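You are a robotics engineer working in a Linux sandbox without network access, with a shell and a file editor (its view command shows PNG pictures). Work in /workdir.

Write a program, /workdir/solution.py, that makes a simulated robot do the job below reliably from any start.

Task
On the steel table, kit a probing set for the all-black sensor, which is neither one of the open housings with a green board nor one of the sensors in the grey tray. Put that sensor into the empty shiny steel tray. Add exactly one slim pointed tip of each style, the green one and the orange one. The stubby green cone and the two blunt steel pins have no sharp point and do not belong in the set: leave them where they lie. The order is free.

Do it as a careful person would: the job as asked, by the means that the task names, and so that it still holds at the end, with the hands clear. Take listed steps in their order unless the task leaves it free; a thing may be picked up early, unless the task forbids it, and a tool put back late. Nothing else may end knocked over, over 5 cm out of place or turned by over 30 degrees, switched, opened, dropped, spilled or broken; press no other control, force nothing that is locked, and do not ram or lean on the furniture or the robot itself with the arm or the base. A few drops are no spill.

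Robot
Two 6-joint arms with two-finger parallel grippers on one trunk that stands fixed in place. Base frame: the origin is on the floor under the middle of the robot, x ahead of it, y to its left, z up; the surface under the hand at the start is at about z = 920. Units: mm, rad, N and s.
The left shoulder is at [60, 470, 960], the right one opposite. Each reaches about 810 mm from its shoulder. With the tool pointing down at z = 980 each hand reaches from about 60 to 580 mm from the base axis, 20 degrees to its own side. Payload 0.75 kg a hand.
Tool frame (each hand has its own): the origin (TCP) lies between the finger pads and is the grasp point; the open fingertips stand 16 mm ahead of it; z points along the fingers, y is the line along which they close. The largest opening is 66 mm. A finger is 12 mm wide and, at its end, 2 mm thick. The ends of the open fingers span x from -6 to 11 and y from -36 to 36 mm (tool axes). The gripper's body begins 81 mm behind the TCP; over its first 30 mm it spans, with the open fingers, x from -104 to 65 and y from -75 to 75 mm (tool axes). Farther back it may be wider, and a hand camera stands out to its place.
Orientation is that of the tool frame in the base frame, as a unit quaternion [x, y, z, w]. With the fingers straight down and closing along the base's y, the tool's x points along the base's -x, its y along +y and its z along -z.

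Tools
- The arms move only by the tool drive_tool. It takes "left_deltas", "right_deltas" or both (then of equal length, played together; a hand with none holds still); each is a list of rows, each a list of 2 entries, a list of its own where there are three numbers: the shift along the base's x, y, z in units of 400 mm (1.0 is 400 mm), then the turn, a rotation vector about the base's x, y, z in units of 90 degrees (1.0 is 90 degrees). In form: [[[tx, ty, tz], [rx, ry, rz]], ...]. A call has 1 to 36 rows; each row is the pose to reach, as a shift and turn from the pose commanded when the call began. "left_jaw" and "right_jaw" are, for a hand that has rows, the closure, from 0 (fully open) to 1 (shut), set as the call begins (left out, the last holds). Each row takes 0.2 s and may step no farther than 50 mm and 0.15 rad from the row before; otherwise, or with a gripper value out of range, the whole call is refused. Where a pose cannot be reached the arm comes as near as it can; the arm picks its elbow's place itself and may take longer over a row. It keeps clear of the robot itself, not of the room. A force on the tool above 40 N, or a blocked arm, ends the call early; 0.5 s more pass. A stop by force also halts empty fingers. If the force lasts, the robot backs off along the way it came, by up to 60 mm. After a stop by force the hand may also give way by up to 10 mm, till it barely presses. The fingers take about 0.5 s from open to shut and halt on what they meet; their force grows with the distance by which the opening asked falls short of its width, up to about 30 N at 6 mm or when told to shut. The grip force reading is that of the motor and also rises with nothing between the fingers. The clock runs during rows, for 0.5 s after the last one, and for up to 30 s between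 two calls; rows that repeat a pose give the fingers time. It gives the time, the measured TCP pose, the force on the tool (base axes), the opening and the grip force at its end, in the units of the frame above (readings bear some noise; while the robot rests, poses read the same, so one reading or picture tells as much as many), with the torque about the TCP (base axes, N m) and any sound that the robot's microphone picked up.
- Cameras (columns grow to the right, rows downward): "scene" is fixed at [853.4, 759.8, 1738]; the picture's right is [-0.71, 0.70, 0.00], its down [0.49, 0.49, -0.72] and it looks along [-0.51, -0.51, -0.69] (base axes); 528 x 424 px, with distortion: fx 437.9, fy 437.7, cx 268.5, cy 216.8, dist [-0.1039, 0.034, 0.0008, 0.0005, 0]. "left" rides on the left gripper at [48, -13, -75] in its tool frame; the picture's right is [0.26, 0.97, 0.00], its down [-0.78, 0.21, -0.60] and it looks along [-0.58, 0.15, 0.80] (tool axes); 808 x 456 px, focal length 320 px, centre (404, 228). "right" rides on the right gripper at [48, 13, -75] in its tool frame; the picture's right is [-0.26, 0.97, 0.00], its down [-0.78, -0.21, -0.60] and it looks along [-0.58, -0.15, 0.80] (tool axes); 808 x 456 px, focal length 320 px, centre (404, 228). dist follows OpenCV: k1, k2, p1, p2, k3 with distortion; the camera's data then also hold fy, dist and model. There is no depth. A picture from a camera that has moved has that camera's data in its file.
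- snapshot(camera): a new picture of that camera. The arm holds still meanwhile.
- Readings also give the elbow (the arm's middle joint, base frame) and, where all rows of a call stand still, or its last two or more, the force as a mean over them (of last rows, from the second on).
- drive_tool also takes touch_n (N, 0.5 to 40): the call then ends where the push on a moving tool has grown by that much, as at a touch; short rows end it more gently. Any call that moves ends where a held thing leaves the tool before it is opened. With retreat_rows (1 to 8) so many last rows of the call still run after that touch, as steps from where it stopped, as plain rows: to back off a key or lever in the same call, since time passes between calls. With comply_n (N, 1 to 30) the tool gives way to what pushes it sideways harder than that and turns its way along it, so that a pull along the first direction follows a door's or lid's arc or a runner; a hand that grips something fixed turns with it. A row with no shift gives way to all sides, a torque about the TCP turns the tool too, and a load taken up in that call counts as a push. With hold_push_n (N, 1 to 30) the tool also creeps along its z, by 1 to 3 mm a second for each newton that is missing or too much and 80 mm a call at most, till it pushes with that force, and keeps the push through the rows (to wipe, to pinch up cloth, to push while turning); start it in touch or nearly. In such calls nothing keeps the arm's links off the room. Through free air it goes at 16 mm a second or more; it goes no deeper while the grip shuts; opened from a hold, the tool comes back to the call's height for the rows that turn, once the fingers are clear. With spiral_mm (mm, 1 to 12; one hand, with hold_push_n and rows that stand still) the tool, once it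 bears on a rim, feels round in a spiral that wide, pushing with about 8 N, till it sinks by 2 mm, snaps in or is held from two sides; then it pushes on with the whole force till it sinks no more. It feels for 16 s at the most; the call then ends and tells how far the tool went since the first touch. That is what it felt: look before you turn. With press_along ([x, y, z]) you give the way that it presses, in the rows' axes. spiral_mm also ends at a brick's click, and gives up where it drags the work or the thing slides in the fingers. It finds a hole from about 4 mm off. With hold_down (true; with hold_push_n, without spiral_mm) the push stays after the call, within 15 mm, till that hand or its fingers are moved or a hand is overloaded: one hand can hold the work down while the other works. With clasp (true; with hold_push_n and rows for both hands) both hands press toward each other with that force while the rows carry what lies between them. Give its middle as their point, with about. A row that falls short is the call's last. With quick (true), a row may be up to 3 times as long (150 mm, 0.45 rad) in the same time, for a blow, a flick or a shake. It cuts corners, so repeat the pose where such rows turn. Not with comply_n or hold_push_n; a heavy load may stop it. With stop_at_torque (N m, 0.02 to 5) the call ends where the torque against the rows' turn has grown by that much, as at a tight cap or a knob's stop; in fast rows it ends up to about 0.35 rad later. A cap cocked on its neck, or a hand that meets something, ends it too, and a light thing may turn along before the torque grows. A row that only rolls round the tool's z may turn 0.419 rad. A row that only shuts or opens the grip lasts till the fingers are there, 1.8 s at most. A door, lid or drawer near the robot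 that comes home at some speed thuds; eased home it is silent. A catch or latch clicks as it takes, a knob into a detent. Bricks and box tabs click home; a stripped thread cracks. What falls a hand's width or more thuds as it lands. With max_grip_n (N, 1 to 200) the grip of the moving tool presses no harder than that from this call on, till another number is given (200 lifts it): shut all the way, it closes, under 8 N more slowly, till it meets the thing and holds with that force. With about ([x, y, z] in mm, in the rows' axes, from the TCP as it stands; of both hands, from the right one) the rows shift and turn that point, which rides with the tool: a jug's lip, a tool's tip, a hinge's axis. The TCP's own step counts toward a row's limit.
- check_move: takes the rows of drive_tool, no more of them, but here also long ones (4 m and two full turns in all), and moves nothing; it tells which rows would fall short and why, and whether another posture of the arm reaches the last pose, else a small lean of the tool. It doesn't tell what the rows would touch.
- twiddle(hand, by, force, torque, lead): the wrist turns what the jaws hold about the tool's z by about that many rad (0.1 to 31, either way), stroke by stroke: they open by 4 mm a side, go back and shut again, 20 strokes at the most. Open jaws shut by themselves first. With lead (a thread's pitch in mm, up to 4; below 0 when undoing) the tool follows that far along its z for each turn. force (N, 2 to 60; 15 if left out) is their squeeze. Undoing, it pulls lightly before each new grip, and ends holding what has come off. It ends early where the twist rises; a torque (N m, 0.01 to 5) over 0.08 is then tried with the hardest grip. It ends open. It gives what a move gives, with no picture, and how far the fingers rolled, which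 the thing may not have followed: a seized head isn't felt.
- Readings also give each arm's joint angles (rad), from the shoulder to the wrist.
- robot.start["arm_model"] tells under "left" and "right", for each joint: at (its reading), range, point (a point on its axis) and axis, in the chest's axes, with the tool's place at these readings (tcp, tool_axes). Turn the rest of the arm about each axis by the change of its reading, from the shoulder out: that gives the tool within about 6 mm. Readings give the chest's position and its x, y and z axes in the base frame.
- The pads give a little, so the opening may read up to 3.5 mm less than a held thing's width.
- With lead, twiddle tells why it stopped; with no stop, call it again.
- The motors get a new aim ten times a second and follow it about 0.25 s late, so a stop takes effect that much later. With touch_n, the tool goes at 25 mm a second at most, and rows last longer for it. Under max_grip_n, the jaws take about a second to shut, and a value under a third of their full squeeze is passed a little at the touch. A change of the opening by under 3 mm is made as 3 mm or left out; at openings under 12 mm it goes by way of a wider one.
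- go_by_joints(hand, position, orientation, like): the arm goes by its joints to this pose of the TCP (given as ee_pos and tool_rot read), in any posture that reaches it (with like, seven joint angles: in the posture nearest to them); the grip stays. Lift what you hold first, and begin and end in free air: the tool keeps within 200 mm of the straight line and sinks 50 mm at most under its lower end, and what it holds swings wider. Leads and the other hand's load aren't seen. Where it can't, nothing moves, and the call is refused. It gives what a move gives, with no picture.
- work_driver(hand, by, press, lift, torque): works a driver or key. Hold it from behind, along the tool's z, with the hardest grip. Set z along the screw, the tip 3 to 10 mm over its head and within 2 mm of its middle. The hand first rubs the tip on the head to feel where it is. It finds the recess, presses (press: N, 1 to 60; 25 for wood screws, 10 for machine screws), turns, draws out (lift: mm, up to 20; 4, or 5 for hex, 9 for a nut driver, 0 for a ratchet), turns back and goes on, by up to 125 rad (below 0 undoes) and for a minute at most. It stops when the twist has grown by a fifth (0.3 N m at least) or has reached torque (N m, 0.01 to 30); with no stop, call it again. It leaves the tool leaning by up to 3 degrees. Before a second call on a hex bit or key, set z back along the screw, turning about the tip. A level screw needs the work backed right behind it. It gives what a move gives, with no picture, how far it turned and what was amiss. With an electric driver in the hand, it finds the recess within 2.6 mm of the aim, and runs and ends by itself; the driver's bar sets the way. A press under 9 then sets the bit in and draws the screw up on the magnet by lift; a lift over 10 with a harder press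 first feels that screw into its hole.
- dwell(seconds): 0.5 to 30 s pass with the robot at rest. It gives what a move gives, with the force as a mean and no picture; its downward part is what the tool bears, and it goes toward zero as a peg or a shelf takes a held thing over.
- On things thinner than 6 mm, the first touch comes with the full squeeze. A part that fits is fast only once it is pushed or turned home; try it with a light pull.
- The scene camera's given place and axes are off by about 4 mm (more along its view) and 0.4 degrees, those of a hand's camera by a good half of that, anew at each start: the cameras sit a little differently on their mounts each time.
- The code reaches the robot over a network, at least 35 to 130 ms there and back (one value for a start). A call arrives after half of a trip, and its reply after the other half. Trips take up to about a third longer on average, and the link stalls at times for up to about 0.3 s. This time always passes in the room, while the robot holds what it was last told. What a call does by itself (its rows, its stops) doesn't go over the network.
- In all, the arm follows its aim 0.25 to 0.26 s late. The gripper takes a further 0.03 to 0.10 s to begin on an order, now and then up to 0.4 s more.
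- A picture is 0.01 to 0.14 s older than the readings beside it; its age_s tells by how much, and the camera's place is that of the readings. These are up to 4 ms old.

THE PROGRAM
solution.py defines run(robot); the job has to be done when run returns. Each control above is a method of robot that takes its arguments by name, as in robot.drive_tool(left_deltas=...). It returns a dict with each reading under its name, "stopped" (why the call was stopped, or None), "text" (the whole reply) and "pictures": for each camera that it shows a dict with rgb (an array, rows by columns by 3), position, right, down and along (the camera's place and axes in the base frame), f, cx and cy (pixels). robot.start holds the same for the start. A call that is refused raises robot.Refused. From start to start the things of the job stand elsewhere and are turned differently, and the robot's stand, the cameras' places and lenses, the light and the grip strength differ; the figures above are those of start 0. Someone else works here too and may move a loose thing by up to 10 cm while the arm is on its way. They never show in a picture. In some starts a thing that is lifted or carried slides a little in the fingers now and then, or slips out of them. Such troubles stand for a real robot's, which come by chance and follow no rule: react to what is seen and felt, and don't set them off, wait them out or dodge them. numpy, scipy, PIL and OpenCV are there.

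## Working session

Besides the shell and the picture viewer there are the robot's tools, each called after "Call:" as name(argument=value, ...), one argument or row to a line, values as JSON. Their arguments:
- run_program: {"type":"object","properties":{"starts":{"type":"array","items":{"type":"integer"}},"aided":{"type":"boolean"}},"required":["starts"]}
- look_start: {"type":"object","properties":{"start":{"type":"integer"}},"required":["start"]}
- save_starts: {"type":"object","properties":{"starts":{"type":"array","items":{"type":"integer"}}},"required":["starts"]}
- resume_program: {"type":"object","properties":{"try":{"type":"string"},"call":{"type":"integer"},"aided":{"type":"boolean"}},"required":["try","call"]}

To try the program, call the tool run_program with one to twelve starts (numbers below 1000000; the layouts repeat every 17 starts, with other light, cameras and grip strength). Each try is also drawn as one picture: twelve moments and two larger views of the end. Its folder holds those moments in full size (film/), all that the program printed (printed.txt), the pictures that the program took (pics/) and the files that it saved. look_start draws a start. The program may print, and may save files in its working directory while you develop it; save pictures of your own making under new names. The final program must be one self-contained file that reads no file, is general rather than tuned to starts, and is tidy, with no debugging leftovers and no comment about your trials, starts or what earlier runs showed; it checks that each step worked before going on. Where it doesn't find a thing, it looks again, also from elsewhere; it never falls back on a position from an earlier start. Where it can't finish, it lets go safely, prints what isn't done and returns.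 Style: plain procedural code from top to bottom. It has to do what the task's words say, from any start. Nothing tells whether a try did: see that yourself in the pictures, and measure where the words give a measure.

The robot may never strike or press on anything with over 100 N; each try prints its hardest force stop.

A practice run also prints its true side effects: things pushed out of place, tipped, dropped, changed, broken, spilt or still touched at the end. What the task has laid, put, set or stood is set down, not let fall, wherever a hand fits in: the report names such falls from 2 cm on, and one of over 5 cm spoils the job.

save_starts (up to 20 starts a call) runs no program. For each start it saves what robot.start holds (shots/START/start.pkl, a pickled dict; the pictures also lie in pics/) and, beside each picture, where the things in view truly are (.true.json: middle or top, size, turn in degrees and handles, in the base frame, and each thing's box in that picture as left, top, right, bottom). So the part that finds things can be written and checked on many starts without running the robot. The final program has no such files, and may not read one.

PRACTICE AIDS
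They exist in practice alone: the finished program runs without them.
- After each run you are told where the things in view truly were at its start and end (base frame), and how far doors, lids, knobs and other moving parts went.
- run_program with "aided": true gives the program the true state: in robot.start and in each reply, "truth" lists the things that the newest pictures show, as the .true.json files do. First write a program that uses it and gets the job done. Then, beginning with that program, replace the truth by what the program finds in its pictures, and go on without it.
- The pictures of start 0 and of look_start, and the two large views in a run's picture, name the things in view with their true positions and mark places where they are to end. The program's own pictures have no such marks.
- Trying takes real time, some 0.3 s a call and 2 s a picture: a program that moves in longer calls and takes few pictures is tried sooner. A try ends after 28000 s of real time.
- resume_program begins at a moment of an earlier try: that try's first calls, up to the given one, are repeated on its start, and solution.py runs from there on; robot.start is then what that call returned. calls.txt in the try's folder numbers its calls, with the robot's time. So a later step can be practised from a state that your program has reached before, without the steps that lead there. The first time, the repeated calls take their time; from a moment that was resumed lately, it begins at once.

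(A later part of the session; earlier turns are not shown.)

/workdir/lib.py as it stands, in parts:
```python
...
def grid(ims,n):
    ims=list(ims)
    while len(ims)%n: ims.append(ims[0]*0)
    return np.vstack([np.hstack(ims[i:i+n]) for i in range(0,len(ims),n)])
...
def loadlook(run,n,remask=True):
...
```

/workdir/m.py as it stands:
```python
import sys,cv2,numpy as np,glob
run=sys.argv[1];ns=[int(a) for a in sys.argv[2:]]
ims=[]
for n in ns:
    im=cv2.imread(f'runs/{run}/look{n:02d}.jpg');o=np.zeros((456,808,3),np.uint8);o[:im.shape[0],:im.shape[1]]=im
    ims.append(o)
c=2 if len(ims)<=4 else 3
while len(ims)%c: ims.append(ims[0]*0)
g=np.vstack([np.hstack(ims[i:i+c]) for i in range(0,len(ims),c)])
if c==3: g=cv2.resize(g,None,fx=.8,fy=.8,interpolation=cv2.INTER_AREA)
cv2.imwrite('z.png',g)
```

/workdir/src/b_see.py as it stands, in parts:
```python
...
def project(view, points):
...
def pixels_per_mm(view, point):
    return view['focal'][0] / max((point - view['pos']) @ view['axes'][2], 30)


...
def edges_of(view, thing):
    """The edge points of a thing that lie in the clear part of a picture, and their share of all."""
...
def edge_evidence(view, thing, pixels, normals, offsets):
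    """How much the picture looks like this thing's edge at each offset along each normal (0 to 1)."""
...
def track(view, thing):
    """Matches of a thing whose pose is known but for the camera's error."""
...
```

View /workdir/z.png

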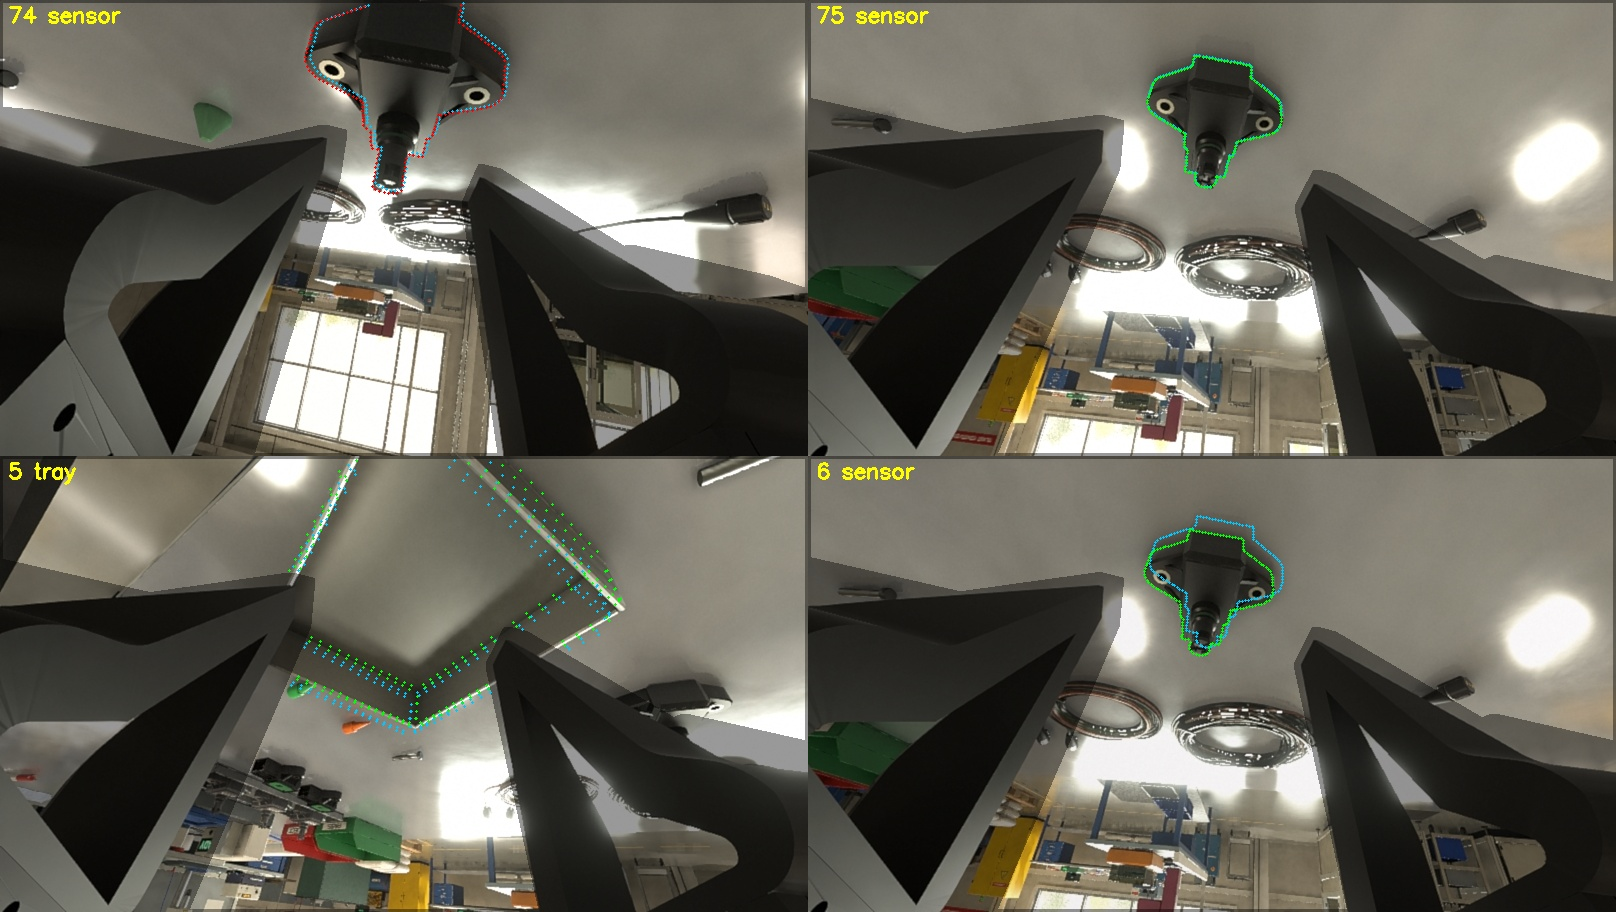

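```bash
cd /workdir && cat > t20.py <<'E'
exec(open('lib.py').read())
def show(run,n):
    v,d=loadlook(run,n)
    ms=track(v,d['known']);m=max(ms,key=lambda m:m['score'])
    p,nr,_=edges_of(v,m);px=project(v,p);sc=pixels_per_mm(v,m['pos'])
    ev=edge_evidence(v,m,px,nr,np.linspace(-1,1,9)*max(1.5,sc)).max(1)
    S=3
    g=(255*(v['rgb'][...,::-1]/255.)**0.6).astype(np.uint8)
    im=np.ascontiguousarray(cv2.resize(g,None,fx=S,fy=S,interpolation=cv2.INTER_CUBIC))
    for u,e in zip((px+.5)*S-.5,ev): cv2.circle(im,tuple(np.round(u).astype(int)),2,(0,int(255*e),int(255*(1-e))),-1)
    c=((px.min(0)+px.max(0))/2*S).astype(int)
    im=cv2.copyMakeBorder(im,400,400,400,400,0)
    print(run,n,m['score'])
    return im[c[1]+400-330:c[1]+400+330,c[0]:c[0]+800]
a=sys.argv[1:]
cv2.imwrite('z.png',grid([show(r,int(n)) for r,n in zip(a[::2],a[1::2])],2))
E
python t20.py 010_start5 74 010_start5 75; for s in 0 10 13 12; do echo "#### $s"; grep -v '   move\|twist' runs/010_start$s/printed.txt | cut -c1-170; done
```

```text
010_start5 74 0.5182638889889581
010_start5 75 0.60818045712304
#### 0
  look 1 t=0 wide tray: [349.5  -1.4 920.2] yaw 165 tilt 0.0 score 0.61 share 1.00
  look 2 t=0 wide sensor: [647.4 283.1 920. ] yaw -84 tilt 0.0 score 0.74 share 1.00
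  look 3 t=0 wide green tip: [ 400.  -184.2  928. ] yaw -86 tilt 0.0 score 0.64 share 1.00
  look 4 t=0 wide orange tip: [ 501.6 -184.2  928. ] yaw 97 tilt 0.0 score 0.77 share 1.00
=== kit sensor 1
  look 5 t=12 left tray: [348.8  -7.1 922.9] yaw 170 tilt 4.9 score 0.72 share 0.64 moved [-0.7 -5.7  2.9]
  look 6 t=16 left sensor: [667.  282.4 923.1] yaw -85 tilt 2.3 score 0.68 share 1.00 moved [19.6 -0.7  3.1]
  grasp [661. 288. 991.] lean 33.0 cost 0.0
  look 7 t=20 left sensor: [662.1 289.6 920. ] yaw -85 tilt 1.9 score 0.66 share 0.87 moved [-0.6  2.1 -0. ]
  off [ 3.8  4.4 -1.6]
  look 8 t=22 left sensor: [659.1 295.2 919.1] yaw -84 tilt 0.6 score 0.59 share 0.53 moved [-1.4  2.1 -0.9]
  off at grasp [ 3.9  1.9 -2. ] True
  gripped sensor 16.6 [7.3 0.  5.9]
STOP left stopped in row 8 (left hand): the held thing left the tool; the commanded pose is now the measured one | clock: 30.5
left_ee_pos: [497.7, 224.6, 1079.0]
left_tool_rot: [0.221, 0.913, -0.119, 0.321]
left_wrist_force: [2.1, -0.5, 2.5]
left_ft_torque: [0.15, 0.37, -0.03]
left_finger_gap: 0.0
left_grasp_force: 21.2
left_joint angles: [0.483, 0.052, 0.0, 1.6, 0.099, 0.798, -0.037]
left_elbow: [127.1, 435.0, 1256.0]
right_ee_pos: [330.6, -469.0, 1109.3]
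right_tool_rot: [0.001, 1.0, -0.003, 0.001]
right_wrist_force: [-2.8, 0.2, -2.5]
right_ft_torque: [-0.02, -0.23, -0.04]
right_finger_gap: 65.9
right_grasp_force: 0.1
right_joint angles: [0.009, -0.283, 0.0, 1.705, -0.007, 1.717, 0.009]
right_elbow: [33.9, -470.2, 1265.0]
left joints allow a turn about the tool's z of: [2.967, -2.967]
chest position: [0.1, -0.0, 960.1]
chest axes: [[1.0, 0.0, 0.0], [0.0, 1.0, 0.0], [0.0, 0.0, 1.0]]
stopped in row 8 (left hand): the held thing left the tool; the commanded pose is now the measured one
  let go 0.0 [ 496.  230. 1078.]
  look 9 t=40 left sensor: [527.7 256.6 915.6] yaw -92 tilt 0.8 score 0.69 share 0.97 moved [28.2 27.  -4.4]
=== kit sensor 2
  look 10 t=41 left sensor: [530.6 256.4 918.2] yaw -92 tilt 1.4 score 0.74 share 1.00 moved [ 1.   1.2 -1.8]
  grasp [529. 253. 991.] lean 33.0 cost 0.0
  look 11 t=46 left sensor: [527.2 250.7 925.3] yaw -91 tilt 1.7 score 0.62 share 0.84 moved [-3.2 -1.6  5.3]
  off [ 2.3 -1.7 -2.1]
  look 12 t=49 left sensor: [527.7 256.1 920.3] yaw -91 tilt 0.4 score 0.57 share 0.63 moved [0.9 2.1 0.3]
  off at grasp [-1.   0.2  1.9] True
  gripped sensor 17.3 [ 3.6 -0.   9.8]
  look 13 t=57 left tray: [340.5   5.1 912.3] yaw 164 tilt 3.6 score 0.68 share 0.28 moved [-9.   6.5 -7.7]
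  place [ 36. -27.  77.] lean 33.0 cost 2.3
  look 14 t=60 left tray: [356.   -0.1 920.7] yaw 164 tilt 0.6 score 0.79 share 0.26 moved [6.4 1.3 0.7]
  set down at [ 0.8 -0.   4.3] 3 17.3
  let go 17.3 [ 323.   34. 1001.]
  look 15 t=70 left sensor: [325.6  35.3 922. ] yaw -139 tilt 2.0 score 0.77 share 1.00 moved [ 0.5  4.3 -2. ]
=== kit green tip 1
  look 16 t=78 right tray: [349.5 -12.4 905.8] yaw 161 tilt 5.3 score 0.70 share 0.59 moved [ -0.1 -11.  -14.2]
  look 17 t=81 right green tip: [ 402.2 -175.1  931.8] yaw 89 tilt 0.5 score 0.96 share 1.00 moved [2.2 9.1 3.8]
  grasp [ 402. -173.  936.] lean 1.0 cost 0.3
  look 18 t=88 right green tip: [ 398.6 -178.8  929.9] yaw 88 tilt 0.2 score 1.01 share 1.00 moved [-3.1 -3.   1.9]
  off [ 4.   1.9 -3.6]
  look 19 t=90 right green tip: [ 398.2 -179.3  928.4] yaw 88 tilt 0.1 score 1.00 share 1.00 moved [-0.3 -0.3  0.4]
  off at grasp [ 0.3 -0.4 -2.1] True
  gripped green tip 13.7 [ 3.7 -0.  11.6]
  look 20 t=99 right tray: [351.8  -1.7 912.3] yaw 164 tilt 1.9 score 0.75 share 0.53 moved [ 2.3 -0.3 -7.7]
  place [-18.  54.  24.] lean 1.0 cost 2.2
  look 21 t=104 right tray: [345.3  -3.4 923.8] yaw 166 tilt 1.2 score 0.75 share 0.33 moved [-4.2 -2.   3.8]
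  set down at [2.3 1.1 2.1] 3 13.7
  let go 13.7 [355. -57. 946.]
  look 22 t=113 right green tip: [364.6 -54.9 927.8] yaw 73 tilt 0.4 score 0.95 share 1.00 moved [10.5  5.8 -4.2]
=== kit orange tip 1
  look 23 t=116 right orange tip: [ 504.6 -172.7  934.1] yaw 88 tilt 0.9 score 0.98 share 1.00 moved [ 3.  11.5  6.1]
  grasp [ 503. -172.  936.] lean 10.0 cost 1.0
  look 24 t=123 right orange tip: [ 498.6 -177.7  930.5] yaw 89 tilt 0.4 score 1.01 share 1.00 moved [-4.8 -3.9  2.5]
  off [ 1.6  2.2 -7.3]
  look 25 t=125 right orange tip: [ 497.3 -178.9  927. ] yaw 88 tilt 0.0 score 0.98 share 1.00 moved [-1.3 -0.9 -1. ]
  off at grasp [3.3 2.1 6. ] True
  grasp [ 497. -177.  936.] lean 10.0 cost 1.0
  look 26 t=127 right orange tip: [ 498.9 -177.8  929.3] yaw 89 tilt 0.3 score 1.01 share 1.00 moved [1.6 1.2 1.3]
  off [-0.4 -0.6  3.3]
  look 27 t=129 right orange tip: [ 496.9 -179.   926.9] yaw 88 tilt 0.0 score 0.97 share 1.00 moved [-2.  -1.  -1.1]
  off at grasp [ 0.3  2.1 -0.8] True
  gripped orange tip 13.7 [ 5.1  0.  10.5]
  look 28 t=139 right tray: [357.3  -1.7 912.9] yaw 164 tilt 0.2 score 0.77 share 0.49 moved [ 7.8 -0.3 -7.1]
  place [72. 45. 24.] lean 6.0 cost 5.0
  look 29 t=146 right tray: [347.6  -5.  923.9] yaw 166 tilt 1.1 score 0.71 share 0.23 moved [-1.9 -3.6  3.9]
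  set down at [1.2 3.  2.6] 3 13.7
  let go 13.7 [269. -23. 946.]
  look 30 t=158 right orange tip: [266.7 -21.8 934.5] yaw -14 tilt 0.3 score 1.00 share 1.00 moved [ 1.2 -0.1  2.5]
END [2, 1, 1] looks 30 clock 163.8 force 32 cpu 9 [[33.0, -23.0], [-29.0, 47.0], [75.0, 42.0]]
The sensor and both tips lie in the tray.
#### 10
  look 1 t=0 wide tray: [374.9 -10.8 919.9] yaw 112 tilt 0.0 score 0.64 share 1.00
  look 2 t=0 wide sensor: [645.7 176.4 920. ] yaw 71 tilt 0.0 score 0.72 share 1.00
  look 3 t=0 wide green tip: [ 409.2 -224.9  928. ] yaw 98 tilt 0.0 score 0.82 share 1.00
  look 4 t=0 wide orange tip: [ 507.9 -223.8  928. ] yaw 88 tilt 0.0 score 0.78 share 1.00
=== kit sensor 1
  look 5 t=12 left tray: [376.8 -11.7 918.4] yaw 110 tilt 1.7 score 0.65 share 0.67 moved [ 1.8 -1.  -1.6]
  look 6 t=15 left sensor: [646.  178.2 916.4] yaw 71 tilt 0.4 score 0.62 share 1.00 moved [ 0.3  1.8 -3.6]
  grasp [644. 178. 991.] lean 42.0 cost 0.4
  look 7 t=19 left sensor: NONE 0.51/0.88/1.11 0.51/0.88/1.11 0.51/0.88/1.11
  look 8 t=25 left sensor: [646.8 177.5 920.5] yaw 71 tilt 0.4 score 0.63 share 1.00 moved [-0.1  0.4  0.5]
  grasp [643. 179. 991.] lean 42.0 cost 0.4
  look 9 t=29 left sensor: [643.5 175.3 920. ] yaw 70 tilt 0.2 score 0.60 share 0.76 moved [-2.  -2.3 -0. ]
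  off [ 3.6 -4.4  6.1]
  look 10 t=32 left sensor: [640.5 176.  921.4] yaw 70 tilt 0.3 score 0.62 share 0.51 moved [-3.2  1.   1.4]
  off at grasp [ 0.1 -1.3 -4.5] True
  gripped sensor 17.1 [3.5 0.  3.6]
  look 11 t=41 left tray: [377.9 -13.9 919.3] yaw 113 tilt 1.2 score 0.79 share 0.35 moved [ 3.  -3.1 -0.7]
  place [36.  9. 72.] lean 42.0 cost 2.8
  look 12 t=43 left tray: [372.1 -12.3 920.1] yaw 112 tilt 0.3 score 0.68 share 0.22 moved [-2.8 -1.5  0.1]
  set down at [ 1.5 -0.5  3.1] 3 17.1
  let go 17.1 [355.  19. 995.]
  look 13 t=54 left sensor: [357.3  21.3 929.1] yaw 31 tilt 0.6 score 0.69 share 1.00 moved [2.1 3.6 5.1]
=== kit green tip 1
  look 14 t=62 right tray: [375.4 -12.7 915.3] yaw 116 tilt 1.5 score 0.71 share 0.66 moved [ 0.5 -2.  -4.7]
  look 15 t=65 right green tip: [ 407.  -224.8  931.1] yaw 90 tilt 0.3 score 1.01 share 1.00 moved [-2.2  0.   3.1]
  grasp [ 406. -222.  936.] lean 1.0 cost 0.3
  look 16 t=72 right green tip: NONE 
  look 17 t=78 right green tip: NONE 
  look 18 t=81 right green tip: NONE 
  look 19 t=86 right green tip: NONE 
=== kit green tip 2
  look 20 t=89 right green tip: NONE 
  look 21 t=92 right green tip: NONE 
  look 22 t=97 right green tip: NONE 
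=== kit green tip 3
  look 23 t=100 wide green tip: [ 316.  -253.1  928. ] yaw 155 tilt 0.0 score 0.78 share 1.00
  look 24 t=103 right green tip: [ 314.2 -251.5  930.6] yaw 156 tilt 0.2 score 1.01 share 1.00 moved [-1.7  1.5  2.6]
  grasp [ 316. -253.  936.] lean 1.0 cost 0.4
  look 25 t=110 right green tip: [ 315.3 -249.1  928.1] yaw 156 tilt 0.0 score 1.01 share 1.00 moved [1.4 2.6 0.1]
  off [ 0.2  3.3 -0.5]
  look 26 t=112 right green tip: [ 316.4 -248.5  927.4] yaw 156 tilt 0.0 score 0.99 share 1.00 moved [ 1.1  0.6 -0.6]
  off at grasp [-0.2  1.2  1.6] True
  gripped green tip 13.7 [ 3.2 -0.   9.5]
  look 27 t=123 right tray: [375.3 -12.1 915.8] yaw 112 tilt 1.6 score 0.71 share 0.49 moved [ 0.4 -1.4 -4.2]
  place [-54.  27.  22.] lean 1.0 cost 2.3
  look 28 t=128 right tray: [373.   -8.3 920.5] yaw 112 tilt 1.5 score 0.83 share 0.14 moved [-1.9  2.4  0.5]
  set down at [0.2 1.6 1.7] 3 13.6
  let go 13.6 [370. -69. 943.]
  look 29 t=139 right green tip: [369.6 -74.8 933.5] yaw -159 tilt 0.2 score 1.03 share 1.00 moved [ 2.  -4.5  1.5]
=== kit orange tip 1
  look 30 t=141 right orange tip: [ 506.4 -227.5  931. ] yaw 90 tilt 0.3 score 1.00 share 1.00 moved [-1.5 -3.7  3. ]
  grasp [ 506. -225.  936.] lean 1.0 cost 0.4
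  look 31 t=148 right orange tip: [ 508.1 -229.2  927.7] yaw 90 tilt 0.0 score 1.01 share 1.00 moved [ 2.2 -1.5 -0.3]
  off [ 2.4 -2.2 -0.2]
  look 32 t=150 right orange tip: [ 509.2 -228.9  926.9] yaw 90 tilt 0.0 score 1.00 share 1.00 moved [ 1.1  0.4 -1.1]
  off at grasp [-0.4 -1.6  0.8] True
  gripped orange tip 13.7 [2.7 0.  9.1]
  look 33 t=160 right tray: [379.3 -18.4 917.5] yaw 112 tilt 1.1 score 0.72 share 0.49 moved [ 4.4 -7.6 -2.5]
  place [-63. -18.  21.] lean 1.0 cost 3.2
  look 34 t=166 right tray: [371.6  -7.7 924.1] yaw 111 tilt 3.5 score 0.71 share 0.26 moved [-3.4  3.1  4.1]
  set down at [ 3.1 -1.2  4. ] 3 13.6
  let go 13.6 [418. -64. 945.]
  look 35 t=178 right orange tip: [416.  -69.3 932.1] yaw 106 tilt 0.1 score 1.02 share 1.00 moved [-3.3 -3.1  0.1]
END [1, 3, 1] looks 35 clock 183.5 force 33 cpu 10 [[38.0, 4.0], [-57.0, 29.0], [-70.0, -16.0]]
The sensor and both tips lie in the tray.
#### 13
  look 1 t=0 wide tray: [383.4 102.5 919.9] yaw 10 tilt 0.0 score 0.60 share 1.00
  look 2 t=0 wide sensor: [602.7 195.3 920. ] yaw 176 tilt 0.0 score 0.77 share 1.00
  look 3 t=0 wide green tip: [456.5 -80.6 928. ] yaw 91 tilt 0.0 score 0.85 share 1.00
  look 4 t=0 wide orange tip: [556.7 -80.8 928. ] yaw 90 tilt 0.0 score 0.87 share 1.00
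=== kit sensor 1
  look 5 t=12 left tray: [379.7  96.1 924.6] yaw 9 tilt 1.5 score 0.75 share 0.64 moved [-3.7 -6.5  4.6]
  look 6 t=15 left sensor: [610.5 194.  918.2] yaw 177 tilt 0.8 score 0.75 share 1.00 moved [ 7.8 -1.3 -1.8]
  grasp [607. 194. 991.] lean 33.0 cost 0.0
  look 7 t=20 left sensor: [610.1 194.  919.6] yaw 178 tilt 1.0 score 0.71 share 0.91 moved [ 1.9  0.9 -0.4]
  off [2.3 5.2 2.7]
  look 8 t=22 left sensor: [605.  196.1 922.7] yaw 180 tilt 0.6 score 0.72 share 0.48 moved [-3.6  0.9  2.7]
  off at grasp [ 3.8 -2.2 -4.4] True
  gripped sensor 17.1 [ 7.6 -0.   3.7]
  look 9 t=32 left tray: [380.2 103.6 920.7] yaw 10 tilt 1.4 score 0.69 share 0.28 moved [-3.3  1.1  0.7]
  place [-27.  18.  74.] lean 33.0 cost 1.4
  look 10 t=35 left tray: [385.8 101.  918.5] yaw 10 tilt 0.1 score 0.76 share 0.22 moved [ 2.3 -1.5 -1.5]
  set down at [ 1.1 -1.4  1.1] 3 17.1
  let go 17.1 [355. 114. 995.]
  look 11 t=46 left sensor: [351.7 115.3 921.5] yaw 132 tilt 0.5 score 0.79 share 1.00 moved [-2.7 -2.4 -2.5]
=== kit green tip 1
  look 12 t=54 right tray: [385.1  98.6 914.9] yaw 11 tilt 3.0 score 0.69 share 0.62 moved [ 1.6 -3.9 -5.1]
  look 13 t=57 right green tip: [457.9 -79.1 924.1] yaw 90 tilt 0.5 score 0.98 share 1.00 moved [ 1.4  1.5 -3.9]
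  grasp [458. -78. 936.] lean 15.0 cost 1.6
  look 14 t=64 right green tip: [455.  -81.2 928.4] yaw 90 tilt 0.2 score 1.00 share 1.00 moved [-3.8 -2.5  0.4]
  off [ -6.1  -2.  -14. ]
  look 15 t=66 right green tip: [454.7 -82.6 927.5] yaw 90 tilt 0.3 score 0.99 share 0.93 moved [-0.3 -1.2 -0.5]
  off at grasp [-2.6 -5.4 -2.2] True
  gripped green tip 13.9 [ 3.6 -0.  12.2]
  look 16 t=75 right tray: [385.8 100.5 923.6] yaw 10 tilt 0.5 score 0.72 share 0.47 moved [ 2.4 -2.   3.6]
  place [-72. -54.  25.] lean 15.0 cost 12.4
  look 17 t=80 right tray: [379.3 106.3 918.9] yaw 10 tilt 1.6 score 0.81 share 0.36 moved [-4.2  3.8 -1.1]
  set down at [ 0.7  3.3 -2.2] 7 13.8
  let go 13.8 [322.  40. 943.]
  look 18 t=93 right green tip: [326.3  48.7 920.2] yaw 103 tilt 1.7 score 0.97 share 1.00 moved [  3.5   8.2 -11.8]
=== kit orange tip 1
  look 19 t=96 right orange tip: [563.6 -77.9 936.5] yaw 88 tilt 1.3 score 0.98 share 1.00 moved [6.9 2.9 8.5]
  grasp [561. -82. 936.] lean 38.0 cost 10.7
  look 20 t=103 right orange tip: [556.4 -78.6 931.5] yaw 89 tilt 0.7 score 1.00 share 1.00 moved [-5.3  0.9  3.5]
  off [-8.   4.  -7.1]
  look 21 t=105 right orange tip: [556.9 -78.1 926.4] yaw 90 tilt 0.4 score 0.96 share 1.00 moved [ 0.6  1.  -1.6]
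  off at grasp [-2.2  0.4  0.5] True
  gripped orange tip 14.2 [ 6.3  0.  11.1]
  look 22 t=115 right tray: [386.8 100.8 921.4] yaw 8 tilt 1.8 score 0.74 share 0.45 moved [ 3.3 -1.7  1.4]
  place [-45. -27.  25.] lean 39.0 cost 20.7
  look 23 t=124 right tray: [395.1 101.6 916. ] yaw 9 tilt 0.5 score 0.80 share 0.30 moved [11.6 -0.9 -4. ]
  set down at [-1.5  4.7 30.7] 3 13.8
  look 24 t=137 right tray: [367.  109.9 924. ] yaw 11 tilt 1.7 score 0.77 share 0.47 moved [-16.5   7.4   4. ]
  place [ 27. -27.  25.] lean 43.0 cost 14.6
  look 25 t=144 right tray: [393.2  96.  917.6] yaw 9 tilt 0.9 score 0.73 share 0.39 moved [ 9.8 -6.5 -2.4]
  set down at [-0.1  1.1 -0.5] 7 13.8
  let go 13.8 [415.  82. 944.]
  look 26 t=157 right orange tip: [403.8  84.2 935.2] yaw 25 tilt 0.7 score 0.99 share 1.00 moved [-13.8   1.6   3.2]
END [1, 1, 1] looks 26 clock 163.8 force 31 cpu 13 [[-30.0, 17.0], [-63.0, -41.0], [16.0, -22.0]]
The sensor and both tips lie in the tray.
#### 12
  look 1 t=0 wide tray: [445.7  20.2 919.8] yaw 151 tilt 0.0 score 0.55 share 0.94
  look 2 t=0 wide sensor: [541.5 257.6 919.9] yaw -48 tilt 0.0 score 0.74 share 1.00
  look 3 t=0 wide green tip: [ 458.8 -182.   928. ] yaw 90 tilt 0.0 score 0.76 share 1.00
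  look 4 t=0 wide orange tip: [ 557.6 -182.8  928. ] yaw 90 tilt 0.0 score 0.90 share 1.00
=== kit sensor 1
  look 5 t=12 left tray: [448.4  28.2 918.3] yaw 152 tilt 0.4 score 0.72 share 0.69 moved [ 2.7  8.1 -1.7]
  look 6 t=15 left sensor: [544.3 255.7 914.3] yaw -52 tilt 0.9 score 0.74 share 1.00 moved [ 2.8 -1.8 -5.7]
  grasp [545. 256. 991.] lean 33.0 cost 0.0
  look 7 t=20 left sensor: [546.7 255.8 924.2] yaw -51 tilt 1.2 score 0.73 share 1.00 moved [-0.1  0.6  4.2]
  off [-7.5  2.7 -2.6]
  look 8 t=23 left sensor: [545.1 258.2 921.5] yaw -50 tilt 0.2 score 0.74 share 0.53 moved [0.2 0.9 1.5]
  off at grasp [-0.9  2.  -0.6] True
  gripped sensor 17.3 [3.  0.  7.4]
  look 9 t=30 left tray: [445.3  13.7 913.2] yaw 150 tilt 1.2 score 0.74 share 0.18 moved [-0.4 -6.4 -6.8]
  place [36. -9. 75.] lean 33.0 cost 3.1
  look 10 t=34 left tray: [447.6  26.9 923.7] yaw 152 tilt 0.5 score 0.82 share 0.20 moved [1.9 6.7 3.7]
  set down at [-0.3 -2.   1.9] 3 17.3
  let go 17.3 [418.  43. 997.]
  look 11 t=45 left sensor: [418.2  41.1 924.4] yaw -82 tilt 0.4 score 0.75 share 1.00 moved [-1.9 -0.5  0.4]
=== kit green tip 1
  look 12 t=54 right tray: [455.3  13.1 917.5] yaw 153 tilt 9.4 score 0.63 share 0.62 moved [ 9.6 -7.1 -2.5]
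  look 13 t=56 right green tip: [ 464.2 -192.5  927.1] yaw 89 tilt 0.1 score 0.98 share 1.00 moved [  5.4 -10.5  -0.9]
  grasp [ 464. -190.  936.] lean 1.0 cost 0.3
  look 14 t=63 right green tip: NONE 
  look 15 t=69 right green tip: [ 444.2 -241.3  927.8] yaw 89 tilt 0.0 score 1.01 share 1.00 moved [-20.2 -48.6  -0.2]
  grasp [ 444. -238.  936.] lean 1.0 cost 0.4
  look 16 t=76 right green tip: [ 448.7 -242.3  928.3] yaw 91 tilt 0.1 score 1.00 share 1.00 moved [ 4.5 -1.   0.3]
  off [ 0.4 -5.1  1.6]
  look 17 t=78 right green tip: [ 450.2 -243.1  927.4] yaw 92 tilt 0.1 score 0.99 share 1.00 moved [ 1.6 -0.6 -0.6]
  off at grasp [ 1.4 -2.4  1.3] True
  gripped green tip 13.9 [4.5 0.  8.4]
  look 18 t=89 right tray: [451.1  26.9 917.6] yaw 154 tilt 2.2 score 0.79 share 0.55 moved [ 5.4  6.8 -2.4]
  place [-36.  45.  23.] lean 16.0 cost 12.1
  look 19 t=93 right tray: [445.7  18.6 915.6] yaw 150 tilt 0.8 score 0.84 share 0.24 moved [-0.  -1.6 -4.4]
  set down at [1.  1.3 3.6] 3 13.8
  let go 13.8 [457. -35. 947.]
  look 20 t=103 right green tip: [462.4 -37.6 935.8] yaw 61 tilt 0.6 score 0.99 share 1.00 moved [ 6.6 -0.6  3.8]
=== kit orange tip 1
  look 21 t=106 right orange tip: [ 553.7 -195.9  929. ] yaw 90 tilt 0.2 score 1.01 share 1.00 moved [ -4.  -13.1   1. ]
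  grasp [ 553. -195.  936.] lean 15.0 cost 2.1
  look 22 t=113 right orange tip: [ 553.1 -192.9  925.2] yaw 90 tilt 0.3 score 0.97 share 1.00 moved [-0.4  3.2 -2.8]
  off [-2.4  3.1  5.5]
  look 23 t=115 right orange tip: [ 554.7 -191.1  927.5] yaw 91 tilt 0.0 score 0.95 share 1.00 moved [ 1.5  1.5 -0.5]
  off at grasp [-1.4 -1.8  2.2] True
  gripped orange tip 13.9 [ 3.7  0.  10.6]
  look 24 t=126 right tray: [442.   26.  921.9] yaw 153 tilt 0.7 score 0.77 share 0.52 moved [-3.7  5.8  1.9]
  place [-72.  54.  24.] lean 20.0 cost 12.6
  look 25 t=131 right tray: [447.1  18.9 916.6] yaw 150 tilt 0.8 score 0.81 share 0.16 moved [ 1.4 -1.3 -3.4]
  set down at [ 1.5 -1.   2.9] 3 13.8
  let go 13.8 [484. -63. 947.]
  look 26 t=141 right orange tip: [496.3 -68.  936.3] yaw 59 tilt 0.7 score 1.02 share 0.85 moved [11.5 -5.1  4.3]
END [1, 1, 1] looks 26 clock 146.9 force 34 cpu 10 [[35.0, -5.0], [-42.0, 44.0], [-86.0, 54.0]]
The sensor and both tips lie in the tray.
```

View /workdir/z.png

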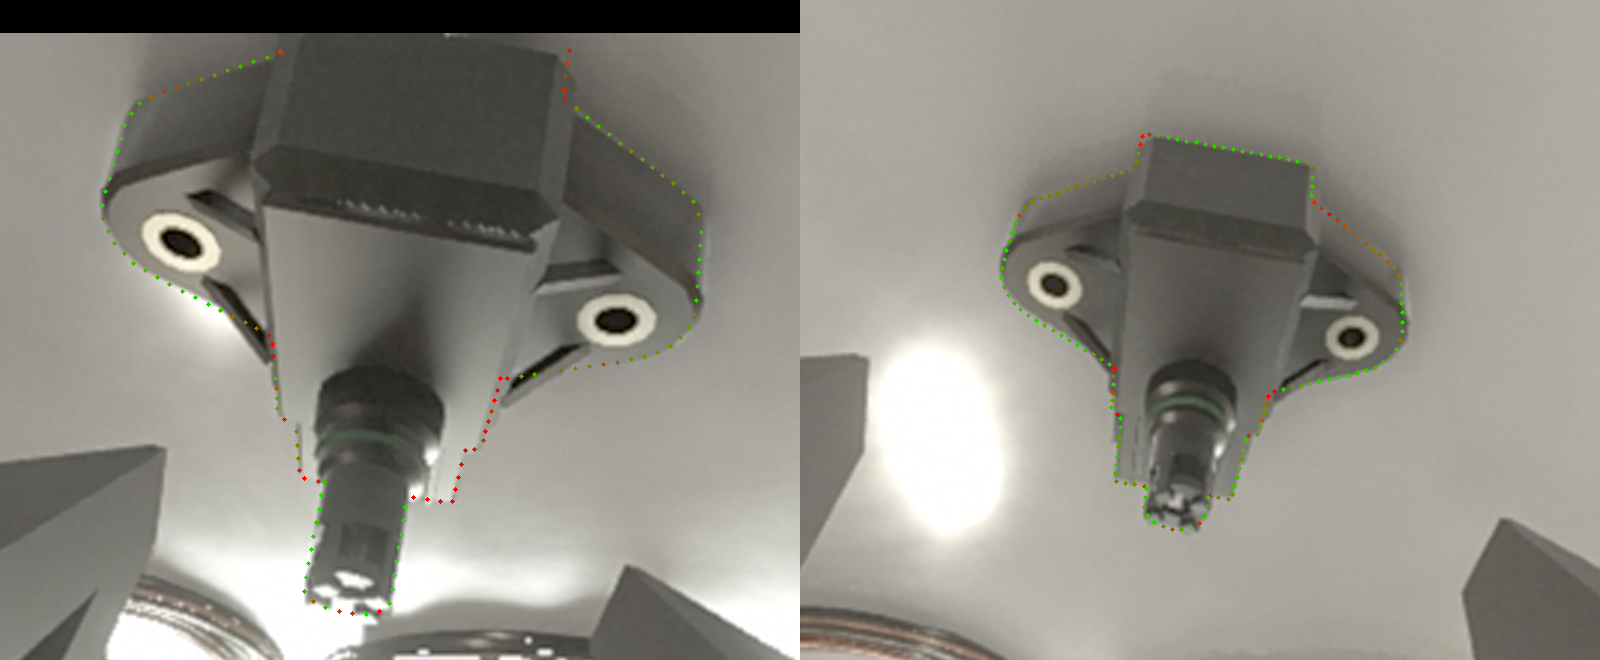

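```bash
cd /workdir && ls runs/010_start0 | grep -v look | head -30; ls runs | tail -30; grep -l "left the tool" runs/*/printed.txt; head -30 runs/010_start0/printed.txt | cut -c1-160; cat runs/010_start0/calls.txt | head -40 | cut -c1-200; python m.py 010_start10 15 16 17 18 19 24
```

```text
calls.txt
film
film.png
moves.pkl
pics
printed.txt
solution.py
002_start0
003_start1
004_start1
005_start7
006_start0
006_start10
006_start15
006_start4
007_start5
008_start0
008_start5
009_start0
009_start1
009_start11
009_start2
009_start3
009_start4
010_start0
010_start10
010_start12
010_start13
010_start14
010_start15
010_start16
010_start5
010_start6
010_start7
010_start8
010_start9
runs/010_start0/printed.txt
  look 1 t=0 wide tray: [349.5  -1.4 920.2] yaw 165 tilt 0.0 score 0.61 share 1.00
  look 2 t=0 wide sensor: [647.4 283.1 920. ] yaw -84 tilt 0.0 score 0.74 share 1.00
  look 3 t=0 wide green tip: [ 400.  -184.2  928. ] yaw -86 tilt 0.0 score 0.64 share 1.00
  look 4 t=0 wide orange tip: [ 501.6 -184.2  928. ] yaw 97 tilt 0.0 score 0.77 share 1.00
=== kit sensor 1
   move r 15 [ 330. -470. 1110.] miss [ 0.5  1.2 -0.8] [-0.3 -0.1 -0.1] stretch 442.0 gap 65.9
   move l 22 [ 280.   82. 1080.] miss [-0.8 -0.   0.6] [-0.2  0.2 -0.1] stretch 496.0 gap 65.9
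  look 5 t=12 left tray: [348.8  -7.1 922.9] yaw 170 tilt 4.9 score 0.72 share 0.64 moved [-0.7 -5.7  2.9]
      twist [ 2.8 -4.  -5.8] shift [-1.5  5.3 -3.6]
   move l 14 [ 553.  302. 1090.] miss [-0.2 -0.5 -1.7] [-0.3  0.3 -0. ] stretch 569.0 gap 65.9
  look 6 t=16 left sensor: [667.  282.4 923.1] yaw -85 tilt 2.3 score 0.68 share 1.00 moved [19.6 -0.7  3.1]
      twist [ 4.4 -2.5 -5.9] shift [-1.5  5.3 -3.3]
  grasp [661. 288. 991.] lean 33.0 cost 0.0
   move l 9 [ 599.  311. 1034.] miss [0.9 0.2 0.7] [-0.3 -0.1 -0.2] stretch 519.0 gap 65.9
  look 7 t=20 left sensor: [662.1 289.6 920. ] yaw -85 tilt 1.9 score 0.66 share 0.87 moved [-0.6  2.1 -0. ]
      twist [ 6.1 -1.6 -5.9] shift [-1.5  5.3 -1.8]
  off [ 3.8  4.4 -1.6]
   move l 8 [659. 294. 991.] miss [ 1.4 -0.7 -0.5] [ 0.3 -0.2 -0.4] stretch 553.0 gap 47.9
  look 8 t=22 left sensor: [659.1 295.2 919.1] yaw -84 tilt 0.6 score 0.59 share 0.53 moved [-1.4  2.1 -0.9]
      twist [ 6.4 -1.  -6. ] shift [-1.5  5.3 -1. ]
  off at grasp [ 3.9  1.9 -2. ] True
  gripped sensor 16.6 [7.3 0.  5.9]
   move l 5 [ 661.  293. 1037.] miss [ 0.9  2.7 -2.9] [0.5 0.5 0.2] stretch 572.0 gap 16.6
   move l 5 [ 662.  296. 1075.] miss [ 0.9  1.6 -1.9] [0.1 0.3 0.1] stretch 579.0 gap 16.6
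STOP left stopped in row 8 (left hand): the held thing left the tool; the commanded pose is now the measured one | clock: 30.5
left_ee_pos: [497.7, 224.6, 1079.0]
left_tool_rot: [0.221, 0.913, -0.119, 0.321]
left_wrist_force: [2.1, -0.5, 2.5]
left_ft_torque: [0.15, 0.37, -0.03]
left_finger_gap: 0.0
1 6.0 s drive_tool
2 10.7 s drive_tool
3 11.9 s drive_tool
4 11.9 s snapshot
5 15.7 s drive_tool
6 15.7 s snapshot
7 18.4 s drive_tool
8 20.0 s drive_tool
9 20.0 s snapshot
10 22.5 s drive_tool
11 22.6 s snapshot
12 24.2 s drive_tool
13 26.0 s drive_tool
14 27.8 s drive_tool
15 30.5 s drive_tool
16 32.0 s dwell
17 33.6 s drive_tool
18 35.3 s drive_tool
19 36.9 s drive_tool
20 39.7 s drive_tool
21 39.7 s snapshot
22 41.4 s drive_tool
23 41.5 s snapshot
24 44.8 s drive_tool
25 46.4 s drive_tool
26 46.4 s snapshot
27 48.9 s drive_tool
28 49.0 s snapshot
29 50.7 s drive_tool
30 52.4 s drive_tool
31 54.0 s drive_tool
32 57.2 s drive_tool
33 57.2 s snapshot
34 59.8 s drive_tool
35 59.8 s snapshot
36 62.5 s drive_tool
37 64.0 s drive_tool
38 65.8 s drive_tool
39 67.4 s drive_tool
40 70.5 s drive_tool
```

View /workdir/z.png

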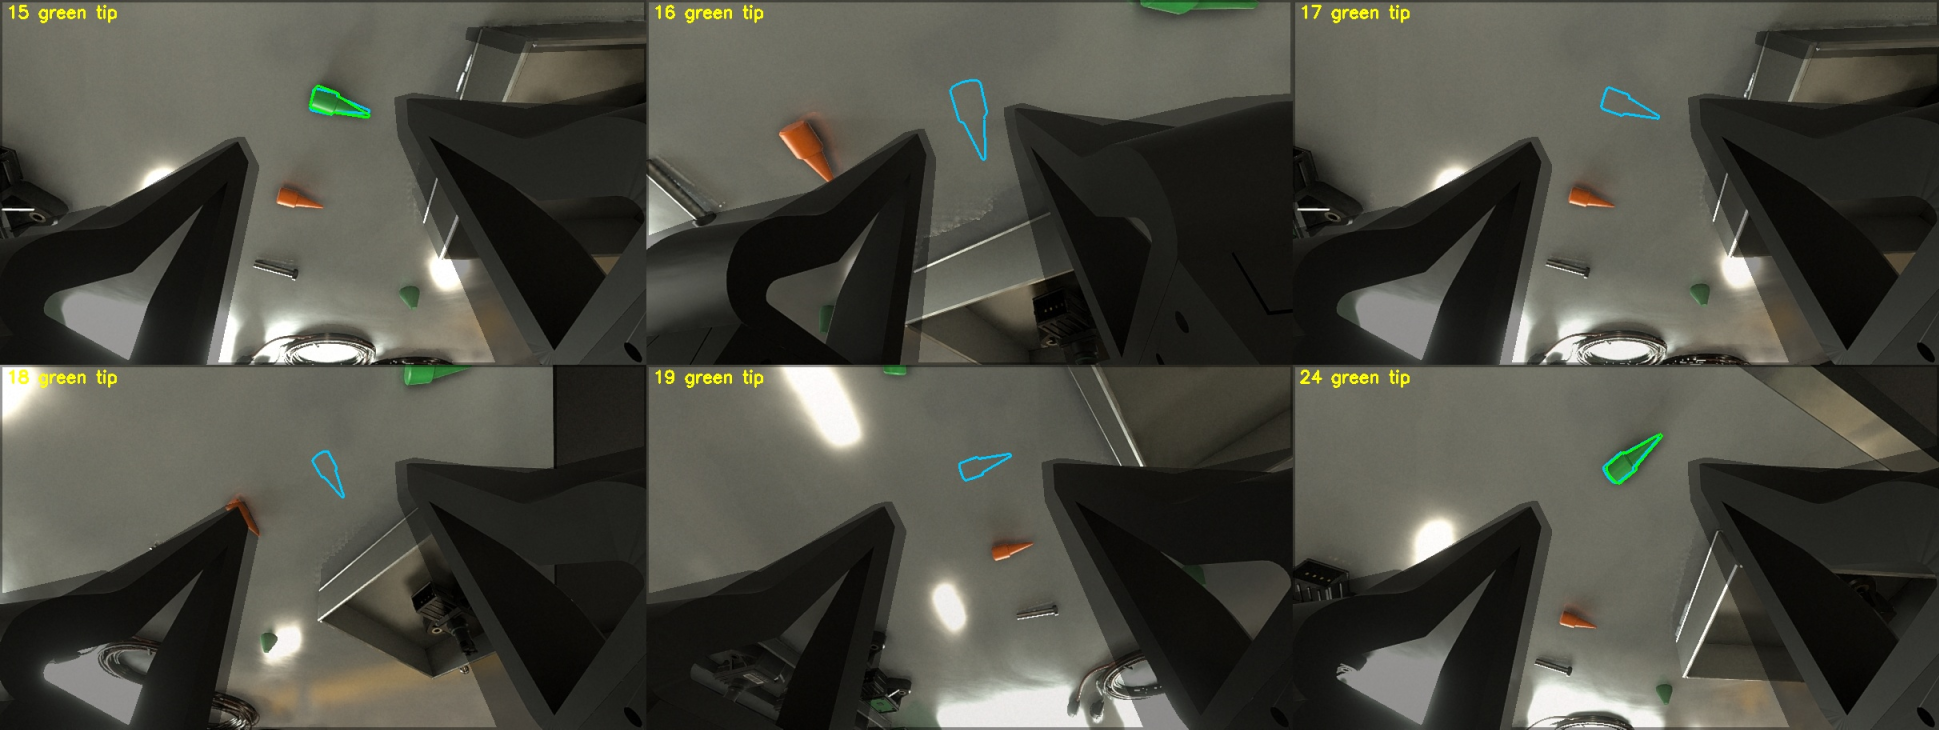

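```bash
cd /workdir && grep -H "gripped" runs/00[6-9]*/printed.txt runs/010*/printed.txt | grep sensor | sed 's/printed.txt//'; ls runs/010_start0/film; cat runs/010_start0/calls.txt | wc -l
```

```text
runs/008_start0/:  gripped sensor 17.3
runs/008_start5/:  gripped sensor 17.5
runs/009_start1/:  gripped sensor 16.9 [8.2 0.  3.1]
runs/009_start11/:  gripped sensor 17.5 [ 7.5 -0.   9.7]
runs/009_start2/:  gripped sensor 16.0 [7.6 0.  7.6]
runs/009_start3/:  gripped sensor 17.3 [1.6 0.  5.7]
runs/009_start4/:  gripped sensor 17.2 [ 2.  -0.   4.8]
runs/010_start0/:  gripped sensor 16.6 [7.3 0.  5.9]
runs/010_start0/:  gripped sensor 17.3 [ 3.6 -0.   9.8]
runs/010_start10/:  gripped sensor 17.1 [3.5 0.  3.6]
runs/010_start12/:  gripped sensor 17.3 [3.  0.  7.4]
runs/010_start13/:  gripped sensor 17.1 [ 7.6 -0.   3.7]
runs/010_start14/:  gripped sensor 17.0 [ 7.9 -0.   7. ]
runs/010_start15/:  gripped sensor 17.9 [ 1.2 -0.   6.5]
runs/010_start16/:  gripped sensor 17.1 [ 4.6 -0.   3.2]
runs/010_start6/:  gripped sensor 17.2 [3.8 0.  4.3]
runs/010_start7/:  gripped sensor 17.3 [8.1 0.  8.2]
runs/010_start8/:  gripped sensor 17.4 [ 6.2 -0.   2.9]
runs/010_start9/:  gripped sensor 16.3 [6.5 0.  1.9]
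00_0s.png
01_12s.png
02_24s.png
03_45s.png
04_57s.png
05_71s.png
06_85s.png
07_99s.png
08_113s.png
09_134s.png
10_154s.png
11_164s.png
94
```

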